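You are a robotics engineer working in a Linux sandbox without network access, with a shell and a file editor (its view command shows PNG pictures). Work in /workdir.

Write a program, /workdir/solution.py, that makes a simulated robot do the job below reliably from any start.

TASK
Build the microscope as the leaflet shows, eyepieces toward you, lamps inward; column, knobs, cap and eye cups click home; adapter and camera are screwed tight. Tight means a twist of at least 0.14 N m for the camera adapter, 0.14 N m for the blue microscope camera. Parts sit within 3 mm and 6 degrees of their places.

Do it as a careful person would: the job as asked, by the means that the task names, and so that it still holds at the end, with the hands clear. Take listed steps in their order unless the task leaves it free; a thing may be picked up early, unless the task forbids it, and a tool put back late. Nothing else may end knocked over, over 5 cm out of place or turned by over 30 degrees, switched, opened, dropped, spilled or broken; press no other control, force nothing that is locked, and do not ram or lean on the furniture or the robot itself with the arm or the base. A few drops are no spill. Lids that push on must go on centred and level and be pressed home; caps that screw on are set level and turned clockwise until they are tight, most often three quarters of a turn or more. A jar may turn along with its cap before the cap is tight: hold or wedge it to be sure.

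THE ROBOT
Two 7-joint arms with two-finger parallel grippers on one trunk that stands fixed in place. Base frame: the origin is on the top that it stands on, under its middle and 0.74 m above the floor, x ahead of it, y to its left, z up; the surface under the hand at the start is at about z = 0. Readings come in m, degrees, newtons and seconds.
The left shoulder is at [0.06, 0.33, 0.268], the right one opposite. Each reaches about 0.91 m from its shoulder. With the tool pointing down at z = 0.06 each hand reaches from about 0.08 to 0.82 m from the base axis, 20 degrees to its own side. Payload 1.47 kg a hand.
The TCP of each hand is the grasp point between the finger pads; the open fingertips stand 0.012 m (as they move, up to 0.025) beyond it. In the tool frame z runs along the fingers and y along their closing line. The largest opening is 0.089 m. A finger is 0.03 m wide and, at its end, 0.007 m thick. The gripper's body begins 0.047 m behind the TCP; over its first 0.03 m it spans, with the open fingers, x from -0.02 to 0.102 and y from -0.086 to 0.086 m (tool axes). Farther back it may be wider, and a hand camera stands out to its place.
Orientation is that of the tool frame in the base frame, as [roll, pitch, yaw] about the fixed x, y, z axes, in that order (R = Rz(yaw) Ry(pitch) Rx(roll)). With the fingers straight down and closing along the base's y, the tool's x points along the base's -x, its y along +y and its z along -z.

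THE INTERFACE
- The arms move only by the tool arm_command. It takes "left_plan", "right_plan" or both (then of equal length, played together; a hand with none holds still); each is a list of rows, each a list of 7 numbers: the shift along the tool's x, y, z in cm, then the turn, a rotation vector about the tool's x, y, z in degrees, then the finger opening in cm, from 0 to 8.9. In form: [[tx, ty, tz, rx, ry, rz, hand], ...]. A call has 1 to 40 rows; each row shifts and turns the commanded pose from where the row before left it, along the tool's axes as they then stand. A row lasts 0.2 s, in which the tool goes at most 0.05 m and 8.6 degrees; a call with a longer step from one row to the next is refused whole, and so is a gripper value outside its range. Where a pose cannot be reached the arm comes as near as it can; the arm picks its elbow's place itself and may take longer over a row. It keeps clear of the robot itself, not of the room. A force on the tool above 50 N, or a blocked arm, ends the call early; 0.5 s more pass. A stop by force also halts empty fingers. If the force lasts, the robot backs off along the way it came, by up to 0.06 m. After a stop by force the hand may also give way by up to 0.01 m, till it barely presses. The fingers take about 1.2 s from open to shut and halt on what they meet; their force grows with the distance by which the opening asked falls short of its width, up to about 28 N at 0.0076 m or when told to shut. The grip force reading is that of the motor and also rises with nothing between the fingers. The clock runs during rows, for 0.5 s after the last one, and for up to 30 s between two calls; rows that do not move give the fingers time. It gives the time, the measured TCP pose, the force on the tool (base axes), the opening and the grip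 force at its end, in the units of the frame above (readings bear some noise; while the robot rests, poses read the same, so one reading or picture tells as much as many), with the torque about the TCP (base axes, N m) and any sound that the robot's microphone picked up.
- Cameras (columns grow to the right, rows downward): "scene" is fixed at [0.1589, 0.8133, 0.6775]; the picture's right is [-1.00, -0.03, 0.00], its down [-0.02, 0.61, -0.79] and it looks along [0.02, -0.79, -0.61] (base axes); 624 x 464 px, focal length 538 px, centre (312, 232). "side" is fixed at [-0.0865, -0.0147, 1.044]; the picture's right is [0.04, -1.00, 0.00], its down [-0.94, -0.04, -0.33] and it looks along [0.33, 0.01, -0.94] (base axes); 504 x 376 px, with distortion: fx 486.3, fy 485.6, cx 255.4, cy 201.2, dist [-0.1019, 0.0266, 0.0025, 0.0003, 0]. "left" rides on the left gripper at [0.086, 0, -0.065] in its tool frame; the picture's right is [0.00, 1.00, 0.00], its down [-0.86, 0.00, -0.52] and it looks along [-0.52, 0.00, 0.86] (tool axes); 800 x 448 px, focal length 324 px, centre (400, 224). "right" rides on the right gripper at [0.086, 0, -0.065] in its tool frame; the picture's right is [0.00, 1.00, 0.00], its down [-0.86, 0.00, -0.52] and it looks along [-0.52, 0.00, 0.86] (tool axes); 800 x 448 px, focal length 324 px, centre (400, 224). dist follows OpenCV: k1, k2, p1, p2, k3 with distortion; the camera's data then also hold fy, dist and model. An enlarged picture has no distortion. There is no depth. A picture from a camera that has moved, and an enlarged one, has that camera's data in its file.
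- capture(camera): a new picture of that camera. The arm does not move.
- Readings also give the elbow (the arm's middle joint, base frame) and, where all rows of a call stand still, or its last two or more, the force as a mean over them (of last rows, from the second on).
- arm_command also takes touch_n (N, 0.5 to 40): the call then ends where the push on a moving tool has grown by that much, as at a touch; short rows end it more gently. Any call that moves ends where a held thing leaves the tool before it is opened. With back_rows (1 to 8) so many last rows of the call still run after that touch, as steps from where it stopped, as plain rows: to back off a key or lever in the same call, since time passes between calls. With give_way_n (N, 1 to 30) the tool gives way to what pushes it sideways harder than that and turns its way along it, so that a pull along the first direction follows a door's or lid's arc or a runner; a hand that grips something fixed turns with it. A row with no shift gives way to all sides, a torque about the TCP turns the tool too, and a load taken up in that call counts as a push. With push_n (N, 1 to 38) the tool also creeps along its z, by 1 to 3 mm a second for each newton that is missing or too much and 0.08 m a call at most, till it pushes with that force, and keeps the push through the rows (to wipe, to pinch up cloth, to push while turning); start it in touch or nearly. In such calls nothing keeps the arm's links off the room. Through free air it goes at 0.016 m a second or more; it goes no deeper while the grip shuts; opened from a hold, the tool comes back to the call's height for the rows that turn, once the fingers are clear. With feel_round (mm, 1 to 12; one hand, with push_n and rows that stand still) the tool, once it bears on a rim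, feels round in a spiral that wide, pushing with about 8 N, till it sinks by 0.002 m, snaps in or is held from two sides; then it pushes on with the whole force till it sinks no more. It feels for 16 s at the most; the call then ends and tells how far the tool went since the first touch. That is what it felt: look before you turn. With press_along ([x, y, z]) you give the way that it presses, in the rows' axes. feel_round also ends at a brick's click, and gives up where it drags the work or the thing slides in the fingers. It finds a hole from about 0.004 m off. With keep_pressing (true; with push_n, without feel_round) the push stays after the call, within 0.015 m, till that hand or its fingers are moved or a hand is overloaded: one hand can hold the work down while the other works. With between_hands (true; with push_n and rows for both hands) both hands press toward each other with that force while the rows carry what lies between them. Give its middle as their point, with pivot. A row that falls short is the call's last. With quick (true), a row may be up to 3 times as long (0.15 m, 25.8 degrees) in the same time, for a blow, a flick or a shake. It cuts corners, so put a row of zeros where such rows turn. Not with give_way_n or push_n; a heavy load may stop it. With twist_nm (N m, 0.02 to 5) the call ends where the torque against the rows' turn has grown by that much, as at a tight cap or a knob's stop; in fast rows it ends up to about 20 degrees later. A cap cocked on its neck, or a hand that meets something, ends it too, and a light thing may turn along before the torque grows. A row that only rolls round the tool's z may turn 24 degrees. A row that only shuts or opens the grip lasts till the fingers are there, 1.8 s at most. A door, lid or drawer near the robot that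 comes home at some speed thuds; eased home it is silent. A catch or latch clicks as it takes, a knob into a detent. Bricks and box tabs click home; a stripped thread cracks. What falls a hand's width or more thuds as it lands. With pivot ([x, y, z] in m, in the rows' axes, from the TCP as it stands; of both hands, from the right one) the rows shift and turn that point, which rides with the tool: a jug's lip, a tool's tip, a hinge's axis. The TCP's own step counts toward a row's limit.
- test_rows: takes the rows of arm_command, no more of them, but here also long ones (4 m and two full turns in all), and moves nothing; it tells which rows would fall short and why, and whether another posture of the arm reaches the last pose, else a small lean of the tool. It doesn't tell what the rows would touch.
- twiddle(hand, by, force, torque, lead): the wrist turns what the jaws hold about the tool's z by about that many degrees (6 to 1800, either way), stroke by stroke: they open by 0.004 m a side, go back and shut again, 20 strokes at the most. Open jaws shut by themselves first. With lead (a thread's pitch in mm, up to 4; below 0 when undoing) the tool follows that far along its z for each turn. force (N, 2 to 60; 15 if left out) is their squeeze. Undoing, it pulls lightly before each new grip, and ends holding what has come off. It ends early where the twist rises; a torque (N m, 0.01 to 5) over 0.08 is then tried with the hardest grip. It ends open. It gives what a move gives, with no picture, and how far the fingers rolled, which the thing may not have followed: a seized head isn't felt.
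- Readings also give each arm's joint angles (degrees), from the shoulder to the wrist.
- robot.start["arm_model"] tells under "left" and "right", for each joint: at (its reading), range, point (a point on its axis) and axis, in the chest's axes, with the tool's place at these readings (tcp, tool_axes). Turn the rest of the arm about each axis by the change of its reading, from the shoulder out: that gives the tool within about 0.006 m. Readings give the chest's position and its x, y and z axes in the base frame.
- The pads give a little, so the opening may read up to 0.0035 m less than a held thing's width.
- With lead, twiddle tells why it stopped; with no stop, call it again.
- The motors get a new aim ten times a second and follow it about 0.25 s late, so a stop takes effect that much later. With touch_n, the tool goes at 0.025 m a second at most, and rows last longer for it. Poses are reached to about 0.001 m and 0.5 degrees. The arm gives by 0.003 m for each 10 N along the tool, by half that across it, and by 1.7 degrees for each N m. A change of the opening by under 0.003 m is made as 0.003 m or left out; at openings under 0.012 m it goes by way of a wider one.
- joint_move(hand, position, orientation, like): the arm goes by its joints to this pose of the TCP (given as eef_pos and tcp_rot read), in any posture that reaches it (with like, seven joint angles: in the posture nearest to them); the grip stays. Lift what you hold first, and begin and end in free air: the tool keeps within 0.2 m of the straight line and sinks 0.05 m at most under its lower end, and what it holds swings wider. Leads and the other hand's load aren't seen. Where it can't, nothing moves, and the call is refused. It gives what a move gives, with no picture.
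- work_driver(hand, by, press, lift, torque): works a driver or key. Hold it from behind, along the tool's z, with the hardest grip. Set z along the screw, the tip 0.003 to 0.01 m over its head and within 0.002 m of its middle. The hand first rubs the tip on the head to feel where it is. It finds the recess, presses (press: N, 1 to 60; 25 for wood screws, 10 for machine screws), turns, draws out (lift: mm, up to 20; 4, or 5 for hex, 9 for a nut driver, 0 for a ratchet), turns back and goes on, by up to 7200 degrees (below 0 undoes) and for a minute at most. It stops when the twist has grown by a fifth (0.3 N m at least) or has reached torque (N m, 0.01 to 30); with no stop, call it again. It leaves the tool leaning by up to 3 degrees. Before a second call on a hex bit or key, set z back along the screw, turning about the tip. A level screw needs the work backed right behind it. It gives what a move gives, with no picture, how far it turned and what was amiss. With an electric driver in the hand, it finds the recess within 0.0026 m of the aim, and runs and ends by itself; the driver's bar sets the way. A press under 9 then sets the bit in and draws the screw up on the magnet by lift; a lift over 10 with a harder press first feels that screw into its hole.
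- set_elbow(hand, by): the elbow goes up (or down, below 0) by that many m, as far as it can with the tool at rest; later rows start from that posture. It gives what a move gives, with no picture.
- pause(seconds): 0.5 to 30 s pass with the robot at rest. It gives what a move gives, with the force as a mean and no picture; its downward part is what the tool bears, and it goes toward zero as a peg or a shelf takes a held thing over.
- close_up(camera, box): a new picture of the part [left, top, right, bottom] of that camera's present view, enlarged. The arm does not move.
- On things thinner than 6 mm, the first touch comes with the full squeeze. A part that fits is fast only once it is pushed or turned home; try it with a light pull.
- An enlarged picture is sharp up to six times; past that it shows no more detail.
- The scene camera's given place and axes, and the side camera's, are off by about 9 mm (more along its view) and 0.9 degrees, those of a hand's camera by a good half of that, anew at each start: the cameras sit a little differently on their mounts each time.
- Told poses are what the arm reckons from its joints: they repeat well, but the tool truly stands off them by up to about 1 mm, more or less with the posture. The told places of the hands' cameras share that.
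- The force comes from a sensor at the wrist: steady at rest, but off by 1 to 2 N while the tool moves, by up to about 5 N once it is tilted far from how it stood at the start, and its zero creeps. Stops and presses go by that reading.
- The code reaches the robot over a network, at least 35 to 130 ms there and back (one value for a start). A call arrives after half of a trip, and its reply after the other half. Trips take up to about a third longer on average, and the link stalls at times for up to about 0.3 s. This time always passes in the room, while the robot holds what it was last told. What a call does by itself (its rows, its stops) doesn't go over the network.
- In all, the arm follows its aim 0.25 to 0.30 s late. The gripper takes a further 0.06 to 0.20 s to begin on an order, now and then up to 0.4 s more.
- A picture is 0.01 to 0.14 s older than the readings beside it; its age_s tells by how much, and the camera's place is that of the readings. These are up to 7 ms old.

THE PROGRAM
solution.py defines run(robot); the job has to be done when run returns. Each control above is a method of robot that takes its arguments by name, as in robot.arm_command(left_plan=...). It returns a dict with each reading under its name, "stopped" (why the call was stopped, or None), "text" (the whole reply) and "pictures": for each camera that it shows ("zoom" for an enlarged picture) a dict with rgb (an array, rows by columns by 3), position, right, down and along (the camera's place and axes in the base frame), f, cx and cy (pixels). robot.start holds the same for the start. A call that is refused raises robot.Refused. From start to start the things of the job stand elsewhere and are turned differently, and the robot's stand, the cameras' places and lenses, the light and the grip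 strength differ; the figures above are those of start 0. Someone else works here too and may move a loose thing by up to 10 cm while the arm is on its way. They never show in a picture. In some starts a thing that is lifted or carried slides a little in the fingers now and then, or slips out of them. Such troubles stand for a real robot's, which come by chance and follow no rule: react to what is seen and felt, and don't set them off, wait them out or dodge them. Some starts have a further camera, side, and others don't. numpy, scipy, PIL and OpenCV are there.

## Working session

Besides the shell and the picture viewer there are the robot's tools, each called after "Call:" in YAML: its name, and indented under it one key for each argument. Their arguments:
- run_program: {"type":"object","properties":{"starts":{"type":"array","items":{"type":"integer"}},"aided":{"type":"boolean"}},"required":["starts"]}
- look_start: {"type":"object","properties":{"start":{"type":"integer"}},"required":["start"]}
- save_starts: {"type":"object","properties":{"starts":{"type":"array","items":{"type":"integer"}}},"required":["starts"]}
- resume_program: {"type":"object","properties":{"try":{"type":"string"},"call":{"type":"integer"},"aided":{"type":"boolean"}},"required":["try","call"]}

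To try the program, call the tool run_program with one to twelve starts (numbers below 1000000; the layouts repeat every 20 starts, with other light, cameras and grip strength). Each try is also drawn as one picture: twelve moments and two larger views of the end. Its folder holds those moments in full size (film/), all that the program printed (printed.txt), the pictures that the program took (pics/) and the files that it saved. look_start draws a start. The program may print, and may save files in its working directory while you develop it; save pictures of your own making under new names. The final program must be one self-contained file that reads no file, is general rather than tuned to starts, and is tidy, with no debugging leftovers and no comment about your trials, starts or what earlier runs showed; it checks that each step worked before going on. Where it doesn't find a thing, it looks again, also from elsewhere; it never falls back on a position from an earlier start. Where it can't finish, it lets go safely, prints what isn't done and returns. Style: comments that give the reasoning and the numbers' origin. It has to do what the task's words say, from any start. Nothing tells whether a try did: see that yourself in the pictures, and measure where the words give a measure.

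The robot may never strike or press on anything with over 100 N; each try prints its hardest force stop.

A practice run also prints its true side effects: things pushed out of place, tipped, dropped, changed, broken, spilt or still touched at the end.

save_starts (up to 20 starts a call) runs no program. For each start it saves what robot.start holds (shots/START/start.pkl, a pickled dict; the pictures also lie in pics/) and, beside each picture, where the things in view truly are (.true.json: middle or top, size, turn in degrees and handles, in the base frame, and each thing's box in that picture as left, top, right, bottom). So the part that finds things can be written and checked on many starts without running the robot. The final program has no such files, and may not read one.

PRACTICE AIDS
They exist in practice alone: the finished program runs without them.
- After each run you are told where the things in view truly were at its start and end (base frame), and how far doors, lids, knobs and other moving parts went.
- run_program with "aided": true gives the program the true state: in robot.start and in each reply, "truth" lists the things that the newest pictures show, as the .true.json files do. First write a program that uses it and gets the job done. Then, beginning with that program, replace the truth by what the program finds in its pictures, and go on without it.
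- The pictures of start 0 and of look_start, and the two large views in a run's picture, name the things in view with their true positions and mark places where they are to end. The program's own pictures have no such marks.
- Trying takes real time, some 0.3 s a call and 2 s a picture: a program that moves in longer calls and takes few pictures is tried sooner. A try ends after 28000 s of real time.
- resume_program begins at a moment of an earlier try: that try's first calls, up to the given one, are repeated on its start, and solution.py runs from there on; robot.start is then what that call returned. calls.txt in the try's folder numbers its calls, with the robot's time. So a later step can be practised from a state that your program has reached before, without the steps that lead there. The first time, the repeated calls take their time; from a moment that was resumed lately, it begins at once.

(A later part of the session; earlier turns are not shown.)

```bash
cd /workdir; cat dev/w.py; cat dev/t_hold.py dev/off.py; cat dev/mc.py; cat dev/mk.sh; cat dev/ev.py; ls runs; ls dev
```

```text
# ---- dev wrapper ----
import pickle, time, base64, traceback
np.set_printoptions(suppress=True,linewidth=250,precision=1)
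class D: quiet=False; n=0; step='survey'; job=None; meta={}; f=None
def log(*a):
    if D.f is None: D.f=open('log.txt','w')
    print(D.n,*a,file=D.f,flush=True)
KINDS={k.name:k for k in KIT}
_call=Link.call
def call(self,c,**a):
    try: r=_call(self,c,**a)
    except Failure as e: D.n+=1; log('REFUSED',str(e)[:200]); raise
    D.n+=1
    if c in('capture','close_up'): return r
    ex=[x.replace('hand out of reach, approached as far as the arm can','OOR')[:130] for x in r['text'].split('\n') if x and not x.startswith(('clock','left_','right_','chest','left joints allow','right joints allow','head pan'))]
    ex=['TOUCH' if 'force on the tool changed' in x else x for x in ex]
    ex=[x.replace('hardest press','HP')[:40] if x.startswith('hardest press') else x for x in ex if not x.startswith('stops so far')]
    if c=='joint_move' and (r['stopped'] or np.abs(wrap(np.array(r[a['hand']+'_joint angles'])-a['like'])).max()>4): ex.append('LIKE %s'%np.round(a['like']))
    for h in D.job.hands if [x for x in ex if x[:2]!='HP'] or not D.quiet else ():
        if a.get('hand')==h.name or h.name+'_plan' in a:
            o={k:v for k,v in a.items() if not k.endswith('_plan') and k not in('hand','position','orientation','like','press_along')}
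            log('  ',h.name[0],'swing' if c=='joint_move' else len(a.get(h.name+'_plan',[])),o or '','t%.0f'%r['clock'],'p',h.pose[:3,3],'y%.0f'%heading(h.pose),'F',h.force,'M',r[h.name+'_moment'],'w%.1f'%h.width,'q' if c=='joint_move' or 'push_n' in a else '',h.joints.round().astype(int) if c=='joint_move' or 'push_n' in a else '','S%s'%(D.job.other(h).idle-D.job.other(h).force).round().astype(int) if D.job.other(h).steadying else '',ex or '')
    return r
Link.call=call
_look=Hand.look
def look(self,points=None):
    s=_look(self,points); s.n=D.n; J=D.job
    D.meta[D.n]=dict(step=D.step,hand=self.name,width=self.width,mount=self.mount,zoom=self.zoom,held=self.part and (self.part.kind.name,self.hold),things=[(t.kind.name,t.pose) for t in J.things if t.pose is not None],fits=[])
    return s
Hand.look=look
_measure=Bench.measure; _refine=refine
def refine(*a,**k):
    r=_refine(*a,**k); D.mets.append(r[1]); return r
D.mets=[]
def measure(self,thing,shots,frame,spread,*a,**k):
    p=thing.pose; D.mets=[]; ok=_measure(self,thing,shots,frame,spread,*a,**k)
    log('SEE',thing.kind.name,[s.n for s in shots],ok,'met',np.round(D.mets,2).tolist(),'moved',untwist(inv(frame)@thing.pose@inv(p)@frame),'at',untwist(thing.pose))
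    for s in shots: D.meta.get(s.n,{'fits':[]})['fits'].append((thing.kind.name,thing.pose))
    return ok
Bench.measure=measure
_ch=Job.check_hold
def check_hold(self,hand,shot=None):
    shot=shot or hand.look(apply(hand.pose@hand.hold,hand.part.kind.model.skin(10)))
    p=hand.hold; D.mets=[]; r=_ch(self,hand,shot); log('HOLD',shot.n,np.round(D.mets,2).tolist(),'moved',untwist(hand.hold@inv(p))); D.meta[shot.n]['fits'].append((hand.part.kind.name,shot.tool@hand.hold)); return r
Job.check_hold=check_hold
_si=Job.slide_in
def slide_in(self,hand,home,*a):
    log('   in  off',(inv(home)@hand.pose@hand.hold)[:3,3])
    try: return _si(self,hand,home,*a)
    finally: log('   out off',(inv(home)@hand.pose@hand.hold)[:3,3])
Job.slide_in=slide_in
_cr=Hand.creep
def creep(self,goal,way,*a):
    e0=self.pose[:3,3]-goal[:3,3]; D.quiet=True; _cr(self,goal,way,*a); D.quiet=False; e=self.pose[:3,3]-goal[:3,3]; log('CREEP',e0-e0@way*way,'->',e-e@way*way,'%.1f'%(e@way),'p',self.pose[:3,3],'F',self.force)
Hand.creep=creep
_mf=Job.misfit
def misfit(self,seat,shots):
    r=_mf(self,seat,shots); log('FIT',r,untwist(inv(self.home(seat))@self.built[seat.name].pose),'head %.1f %.1f'%self.astray() if 'head' in self.built else ''); return r
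Job.misfit=misfit
_print=print
def print(*a,**k):
    if 'file' not in k: log('PRINT',*a)
    _print(*a,**k)
_choose=Job.choose
def choose(self,*a):
    t=time.process_time(); r=_choose(self,*a); log('CHOSE',r[1].name,'lean','%.0f/%.0f'%(180-lean(r[0].pose@r[2].tool),180-lean(r[3]@r[2].tool)),'w',r[2].width,'yaw %.0f'%heading(r[0].pose@r[2].tool),'to','%.0f'%heading(r[3]@r[2].tool),'%.1fs'%(time.process_time()-t)); return r
Job.choose=choose
_ma=Overview.matches
def matches(self,*a):
    self.last=list(_ma(self,*a)); return self.last
Overview.matches=matches
_lh=Job.look_at_head
def look_at_head(self):
    r=_lh(self); log('HEAD %.1f %.1f'%self.astray(),r); return r
Job.look_at_head=look_at_head
_find=Overview.find
def find(self,kind,*a,**k):
    r=_find(self,kind,*a,**k); log('FIND',kind.name,[untwist(p) for p in r],[(round(float(m[0]),2),round(float(m[1]),2),round(lean(m[2]))) for m in sorted(self.last,key=lambda m:-m[0]*min(m[1],.8))[:4]]); return r
Overview.find=find
_mm=fine_mount
def fine_mount(*a):
    r=_mm(*a); log('MOUNT',untwist(inv(MOUNT)@r[0]).round(2).tolist(),round(r[1],4),round(r[2],2)); return r
def save(J,tag):
    ix=lambda t:None if t is None else [x is t for x in J.things].index(True)
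    hs={id(k.holder):k.name for k in KIT if k.holder}
    S=dict(n=D.n,static=D.static,things=[(t.pose,ix(t.parent)) for t in J.things],holders=[(hs[id(m)],p) for m,p in J.fixtures if id(m) in hs],
           hands=[(h.mount,h.opening,h.offsets[-9:],ix(h.part),h.hold) for h in J.hands],built={k:ix(v) for k,v in J.built.items()},busy=J.hands.index(J.busy),sounds=J.link.sounds,clock=J.link.readings['clock'],
           more=[(h.white,h.steadying,h.way_out) for h in J.hands],idle=[h.idle for h in J.hands],zoom=[h.zoom for h in J.hands],laid=[t.laid for t in J.things])
    pickle.dump(S,open(f'state_{tag}.pkl','wb')); pickle.dump(D.meta,open('meta.pkl','wb'))
def restore(robot,S):
    for k,v in S['static'].items():
        if k=='pictures' or k not in robot.start: robot.start[k]=v
    D.static=S['static']; J=D.job=Job(robot); D.n=S['n']; T=lambda i:None if i is None else J.things[i]
    for t,(p,i) in zip(J.things,S['things']): t.pose,t.parent=p,T(i)
    J.fixtures=[b for b in J.fixtures if b is not UNSEEN]+[(LEAFLET,shift(460))]+[(KINDS[n].holder,p) for n,p in S['holders']]
    for h,(m,o,off,i,hold) in zip(J.hands,S['hands']): h.mount,h.opening,h.offsets,h.part,h.hold=m,o,off,T(i),hold
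    for k,i in S['built'].items(): J.things[i].seat=SEATS.get(k)
    J.built={k:T(i) for k,i in S['built'].items()}; J.busy=J.hands[S['busy']]; J.link.sounds=S['sounds']
    for h,m in zip(J.hands,S.get('more',[(np.log(np.array([190.,190,180])),False,[])]*2)): h.white,h.steadying,h.way_out=m
    for h,m in zip(J.hands,S.get('idle',[None,None])): h.idle=m
    for h,m in zip(J.hands,S.get('zoom',[1,1])): h.zoom=m
    for t,p in zip(J.things,S.get('laid',[t.pose for t in J.things])): t.laid=p
    J.square_up()
    log('resumed at clock',S['clock'],robot.start['clock']); return J
def begin(robot):
    if RESUME: return restore(robot,pickle.loads(base64.b64decode(RESUME)))
    D.static={k:v for k,v in robot.start.items() if k not in('pictures','text','truth')}; D.static['pictures']={h:{k:robot.start['pictures'][h][k] for k in('f','cx','cy')} for h in('left','right')}
    J=D.job=Job(robot); J.survey(); return J
def run(robot):
    t0=time.time()
    try:
        J=begin(robot)
        if ORBIT: save(J,0); return orbit(J)
        for i,seat in enumerate(STEPS[:UNTIL]):
            if seat.name in J.built: continue
            D.step=seat.name; save(J,i); log('=====',i,seat.name,'real %.0f'%(time.time()-t0)); J.do(seat)
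        save(J,'end'); J.clear_hands(); print('done',J.link.sounds,J.doubts)
    except Exception as e:
        log(traceback.format_exc()); print('FAILED',D.step,repr(e)[:200])
    finally:
        pickle.dump(D.meta,open('meta.pkl','wb'))
def orbit(J):
    for h,c,kinds in((J.hands[0],(300,310),(ARM,COLUMN,SPACER,CAP,CLIP,PLATE)),(J.hands[1],(300,-170),(HEAD,OBJECTIVE,CAMERA,ADAPTER,LAMP,EYEPIECE,CUP,KNOB))):
        J.park(J.other(h))
        for yaw in(90,30,-30,-90,-150,150):
            eye=np.r_[c+np.array([np.cos(np.radians(yaw)),np.sin(np.radians(yaw))])*(150,190),250]
            for dz in(0,40,80):
                T=shift(*eye)@shift(z=dz)@facing_down(yaw)@shift(-86,0,65); p=h.chain.posture([T])
                if p and p[0]<8 and clearance(apply(T,J.bulk(h)),J.bodies(),25)>=25: break
            else: continue
            try: J.travel(h,T)
            except Failure as e: log(e); continue
            for k in kinds:
                for t in [t for t in J.things if t.kind is k][:2 if k is KNOB else 1]:
                    D.step=k.name; P=apply(t.pose,k.model.skin(10)); q=apply(inv(h.pose@h.mount),P.mean(0))
                    if (np.abs(q[:2]/q[2]*h.focal)<h.half).all(): s=h.look(P); D.meta[s.n]['fits'].append((k.name,t.pose))
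exec(open('/workdir/dev/off.py').read())
for f in('p7_bench','p8_job'): exec(open(f'/workdir/src/{f}.py').read())
names=sys.argv[1].split(',')
for run in sys.argv[2:]:
    for s in shots_of(run,lambda n,m:m['held'] and m['held'][0] in names and any(f[0]==m['held'][0] for f in m['fits'])):
        J=type('J',(),dict(bodies=lambda self,s=s:[(KINDS[k].model,p) for k,p in s.m['things']]))(); h=s.hand; h0=s.m['held'][1]; o=[]; k=h.part.kind
        r0=k.rolls
        for r in ((None,shift(z=17)) if k is CLIP else (None,r0) if r0 is not None else (None,)):
            k.rolls=r; h.hold=h0; t=time.time(); m=Job.check_hold(J,h,s); o.append('%.2f %s %.1fs'%(m,untwist(inv(h0)@h.hold).round(1),time.time()-t))
        k.rolls=r0
        print(s.name,*o,sep=' | ')
"""offline: load saved shots"""
import pickle,time,json,glob,os,sys
for f in('p1_frames','p2_shapes','p3_kit','p4_arm','p5_vision','p6_search'): exec(open(f'/workdir/src/{f}.py').read())
np.set_printoptions(suppress=True,linewidth=200,precision=2)
CAL={'left':np.array([-0.592, -1.092, 8.14, 0.417, -0.067, 0.08]),'right':np.array([4.872, -4.027, 5.565, 0.172, -0.309, -0.26])}
class FH:
    def __init__(s,n,w,m,z=1): s.zoom=z; s.name,s.width,s.mount,s.part,s.focal,s.half=n,w,m,None,324,np.array([400,224])
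def load(f,hand=None,width=88.9):
    d=json.load(open(f+'.json')); d['rgb']=cv2.imread(f+'.png')[...,::-1]; n=d.get('hand',hand)
    s=Shot(d,FH(n,d.get('width',width),np.array(d['mount']) if 'mount' in d else MOUNT@twist(CAL[n]))); s.rgb=d['rgb']; s.name=os.path.basename(f); s.d=d; return s
def overlay(shot,items,others=(),g=.6):
    im=(255*(shot.rgb/255.)**g).astype('u1').copy()
    for k,(m,p) in enumerate(items):
        q=inv(shot.camera)@p; P,_=shot.outline(m,q,[*others,*[x for x in items if x[1] is not p and x[0].solids]])
        for u in shot.pixels(apply(q,P)): cv2.circle(im,tuple(np.round(u*16).astype(int)),18,[(255,40,0),(0,255,0),(255,0,255),(255,255,0)][k%4],-1,cv2.LINE_AA,4)
    cv2.putText(im,shot.name,(4,14),0,.5,(255,255,0)); return im
def sheet(ims,out='/workdir/pics/a.png',cols=2,sc=1):
    ims=[cv2.resize(i,None,fx=sc,fy=sc,interpolation=cv2.INTER_AREA) for i in ims]; H=max(i.shape[0] for i in ims); W=max(i.shape[1] for i in ims)
    ims=[np.pad(i,((0,H-i.shape[0]),(0,W-i.shape[1]),(0,0))) for i in ims]
    while len(ims)%cols: ims.append(ims[0]*0)
    cv2.imwrite(out,np.vstack([np.hstack(ims[i:i+cols]) for i in range(0,len(ims),cols)])[...,::-1])

KINDS={k.name:k for k in KIT}
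def shots_of(run,want=lambda n,m:True):
    M=pickle.load(open(f'/workdir/runs/{run}/meta.pkl','rb')); o=[]
    FS=sorted([f for f in glob.glob(f'/workdir/runs/{run}/pics/*.json') if '/000_' not in f and 'true' not in f and 'scene' not in f],key=lambda f:int(os.path.basename(f).split('_')[0]))[-len(M):]
    assert len(FS)==len(M),(len(FS),len(M))
    for (n,m),f in zip(M.items(),FS):
        if not want(n,m): continue
        f=f[:-5]; d=json.load(open(f+'.json')); d['rgb']=cv2.imread(f+'.png')[...,::-1]; h=FH(m['hand'],m['width'],m['mount'],m.get('zoom',1))
        if m['held']: h.part=type('T',(),dict(kind=KINDS[m['held'][0]])); h.hold=m['held'][1]
        s=Shot(d,h); s.white=s.brightest(); s.rgb=d['rgb']; s.name='%s %d %s'%(run[:3]+run[9:],n,m['step']); s.m=m; s.n=n; s.bodies=lambda but,m=m:[(KINDS[k].model,p) for k,p in m['things'] if not(k==but[0] and norm(p[:3,3]-but[1][:3,3])<15)]; o.append(s)
    return o
"""mc.py seed n [step...] : does the planner find a way to stand a dropped part up?"""
import sys,os,pickle,time,glob
src=open('/workdir/dev/mock.py').read()
ARGS=sys.argv[1:]; sys.argv=[0,'0']
exec(src[:src.index('run(rob)')].replace('/workdir/solution.py','/tmp/mc/sol.py'))
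from scipy.optimize import minimize
log=lambda *a:None
Job.choose=_choose
rng=np.random.default_rng(int(ARGS[0]))
def stable(kind):
    skin=kind.model.skin(3); c=kind.model.middle.copy()
    if kind is CLIP: c=np.array([-1.,0,15])
    if kind is KNOB: c=np.array([8.,0,0])
    if kind is ARM: c=np.array([-40.,0,26])
    if kind is HEAD: c=np.array([-3.,0,48])
    d=rng.normal(size=3)+np.array([0,0,-.5]); d/=norm(d)
    h=lambda d:((skin-c)@d).max()
    for s in [.1]*150+[.02]*150:
        e=d+s*rng.normal(size=3); e/=norm(e)
        if h(e)<h(d): d=e
    T=np.eye(4); T[:3,:3]=Rotation.align_vectors([[0,0,-1]],[d])[0].as_matrix()
    if kind in(PLATE,SPACER,COLUMN) and T[2,2]<-.5: T=T@turn(x=180)
    if kind.repeat==0 or kind is KNOB: T=min((T@(turn(x=a) if kind is KNOB else turn(z=a)) for a in range(360)),key=lambda T:abs(T[2,1]))
    T=turn(z=rng.uniform(0,360))@T@shift(*-c); return shift(z=-apply(T,skin)[:,2].min())@T
def scene(i):
    global st
    st=int(rng.choice([0,1,3,8])); D.job=J=Job(rob); J.sweep=lambda *a:[]; J.calibrate=lambda *a:0; J.survey()
    for seat in STEPS[:i+1]:
        part=[t for t in J.things if t.kind is seat.kind and t.parent is None][0]
        if seat is STEPS[i]: break
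        part.pose=J.seated(seat); part.seat=seat; part.parent=J.built[seat.on]; J.built[seat.name]=part
    a,b=apply(part.laid,part.kind.model.middle)[:2],J.home(seat)[:2,3]; skin=part.kind.model.skin(5); part.pose=None
    while 1:
        xy=a+rng.uniform(0,.9)*(b-a)+rng.normal(size=2)*30; on=170<xy[0]<400 and 5<xy[1]<175
        P=shift(*xy,24.2 if on else 4)@stable(part.kind)
        if clearance(apply(P,skin),J.bodies())>0.1: break
    if rng.random()<.4 and not on:
        w=turn(z=rng.uniform(0,360))[:3,0]
        for _ in range(40):
            if clearance(apply(shift(*w)@P,skin),J.bodies())<.3: break
            P=shift(*w)@P
    part.pose=part.kind.righted(P); return J,part,on
if __name__=='__main__':
  steps=[int(x) for x in ARGS[2:]] or [0,1,3,4,5,6,8,9,11,12,13,14,15,17]
  for i in steps:
    out=[]; t=time.time()
    for k in range(int(ARGS[1])):
        J,part,on=scene(i); moves=[]
        def pick(hand,p,g): moves.append('%s%d'%(hand.name[0],180-lean(p.pose@g.tool)))
        def put_back(hand): part.pose=part.kind.righted(part.source); moves.append('>%d '%lean(part.pose))
        J.pick,J.put_back=pick,put_back
        def shove(p,_s=J.shove):
            J.come_over=lambda *a:True; J.touch_down=lambda *a:0; Hand.move=lambda *a,**k:0; Hand.withdraw=lambda *a:0; _s(p); moves.append('S ')
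        J.shove=shove; l=lean(part.pose); p0=apply(part.pose,part.kind.model.middle)
        try: J.take(STEPS[i]); ok=True
        except Failure as e: ok=False
        out.append(('' if ok else 'FAIL(%d,%d)'%tuple(p0[:2]))+'%d%s:'%(l,'b'*int(on))+''.join(moves))
    _print(STEPS[i].name,' | '.join(out),'%.0fs'%(time.time()-t),flush=True)
for s in "$@"; do (python3 /workdir/dev/mock.py $s > /tmp/mk$s.txt 2>&1; grep -v "^[0-9]* *[lr] [0-9s]" /tmp/mock$s/log.txt | grep -v " out \| in  off\|CREEP\|FIT None" | cut -c1-200 | awk '/=====/{printf "| %s %s: ",$4,$5; next}/CHOSE/{printf "%s L%s y%s>%s %s ",$3,$5,$9,$11,$12;next}{print}' >> /tmp/mk$s.txt) & done; wait; for s in "$@"; do cat /tmp/mk$s.txt; echo; done
"""ev.py run... : the notable events of runs"""
import sys,re,glob
import numpy as np
for run in sys.argv[1:]:
  for d in sorted(glob.glob(f'/workdir/runs/{run}*')):
    print('##',d[14:]); out=[]; step=''; last=None; n_in=None
    for l in open(d+'/log.txt'):
        l=re.sub(r'\[ +','[',re.sub(' +',' ',l.strip())).replace("'",'').replace(' ]',']'); n=l.split(' ')[0]; e=None
        if '=====' in l: step=l.split(' ')[2]; continue
        if ' PRINT ' in l: e=l.split(' PRINT ')[1]
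        elif ' in off ' in l: n_in=int(n),l.split('off ')[1]
        elif ' out off ' in l and int(n)-n_in[0]>1: e=f'search {int(n)-n_in[0]} calls {n_in[1]}->{l.split("off ")[1]}'
        elif ' HOLD ' in l:
            v=np.array(re.findall(r'moved \[(.*)\]',l)[0].split(),float); m=eval(re.findall(r'HOLD \d+ (\[.*?\])',l)[0])
            if np.abs(v).max()>1.2 or max(m)<.7: e=f'hold {m[0]}/{max(m)} {v}'
        elif 'REFUSED' in l: e='refused'
        elif re.search(r'heard: [^\]]*(pop|thud|crack)|stopped|OOR|leant',l) and 'torque grew' not in l or 'pop' in l: e=l.split(' ')[1]+' '+re.findall(r'\[([^\[]*)\]?$',l)[0][:90]
        if e and e!=last: out.append(f'{step}@{n}: {e}')
        last=e or last
    print('\n'.join(out))
002_start1
003_start0
004_start0
005_start0
006_start0
007_start0
008_start0
009_start0
010_start0
011_start0
012_start0
013_start0
014_start0
014_start14
014_start17
014_start3
014_start6
014_start9
015_start0
015_start1
015_start14
015_start18
015_start3
015_start8
016_start0
016_start11
016_start16
016_start5
017_start0
018_start0
018_start1
018_start2
018_start3
019_start0
019_start1
019_start2
019_start3
020_start0
021_start0
022_start0
023_start0
024_start0
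025_start0
026_start0
027_start0
028_start0
029_start0
030_start1
030_start3
030_start4
030_start7
031_start7
032_start7
033_start7
034_start7
035_start7
036_start7
037_start1
037_start10
037_start12
037_start2
038_start0
038_start1
038_start2
038_start3
039_start4
039_start5
040_start1
040_start10
040_start2
040_start27
a.txt
b.py
b.sh
b.txt
d1.py
d2.py
d3.py
d4.py
dims.py
e1.py
e2.py
e3.py
e4.py
e5.py
ev.py
ins.py
k10.py
k11.py
k12.py
k13.py
k14.py
k15.py
k16.py
k17.py
k2.py
k3.py
k4.py
k5.py
k6.py
k7.py
k8.py
k9.py
kin.py
lg.sh
lib0.py
m1.py
m2.py
m3.py
m4.py
m5.py
m6.py
m7.py
m8.py
mc.py
meas.py
mk.sh
mock.py
mont.py
off.py
s.py
t.py
t1.py
t2.py
t3.py
t4.py
t5.py
t6.py
t7.py
t8.py
t_bones.py
t_cal.py
t_cal2.py
t_cal3.py
t_cal4.py
t_cal5.py
t_cap.py
t_head.py
t_hold.py
t_lamp.py
t_sock.py
t_stat.py
t_sw.py
v.py
w.py
x0.py
x1.py
x2.py
x3.py
x4.py
x5.py
x6.py
x7.py
x8.py
x9.py
```

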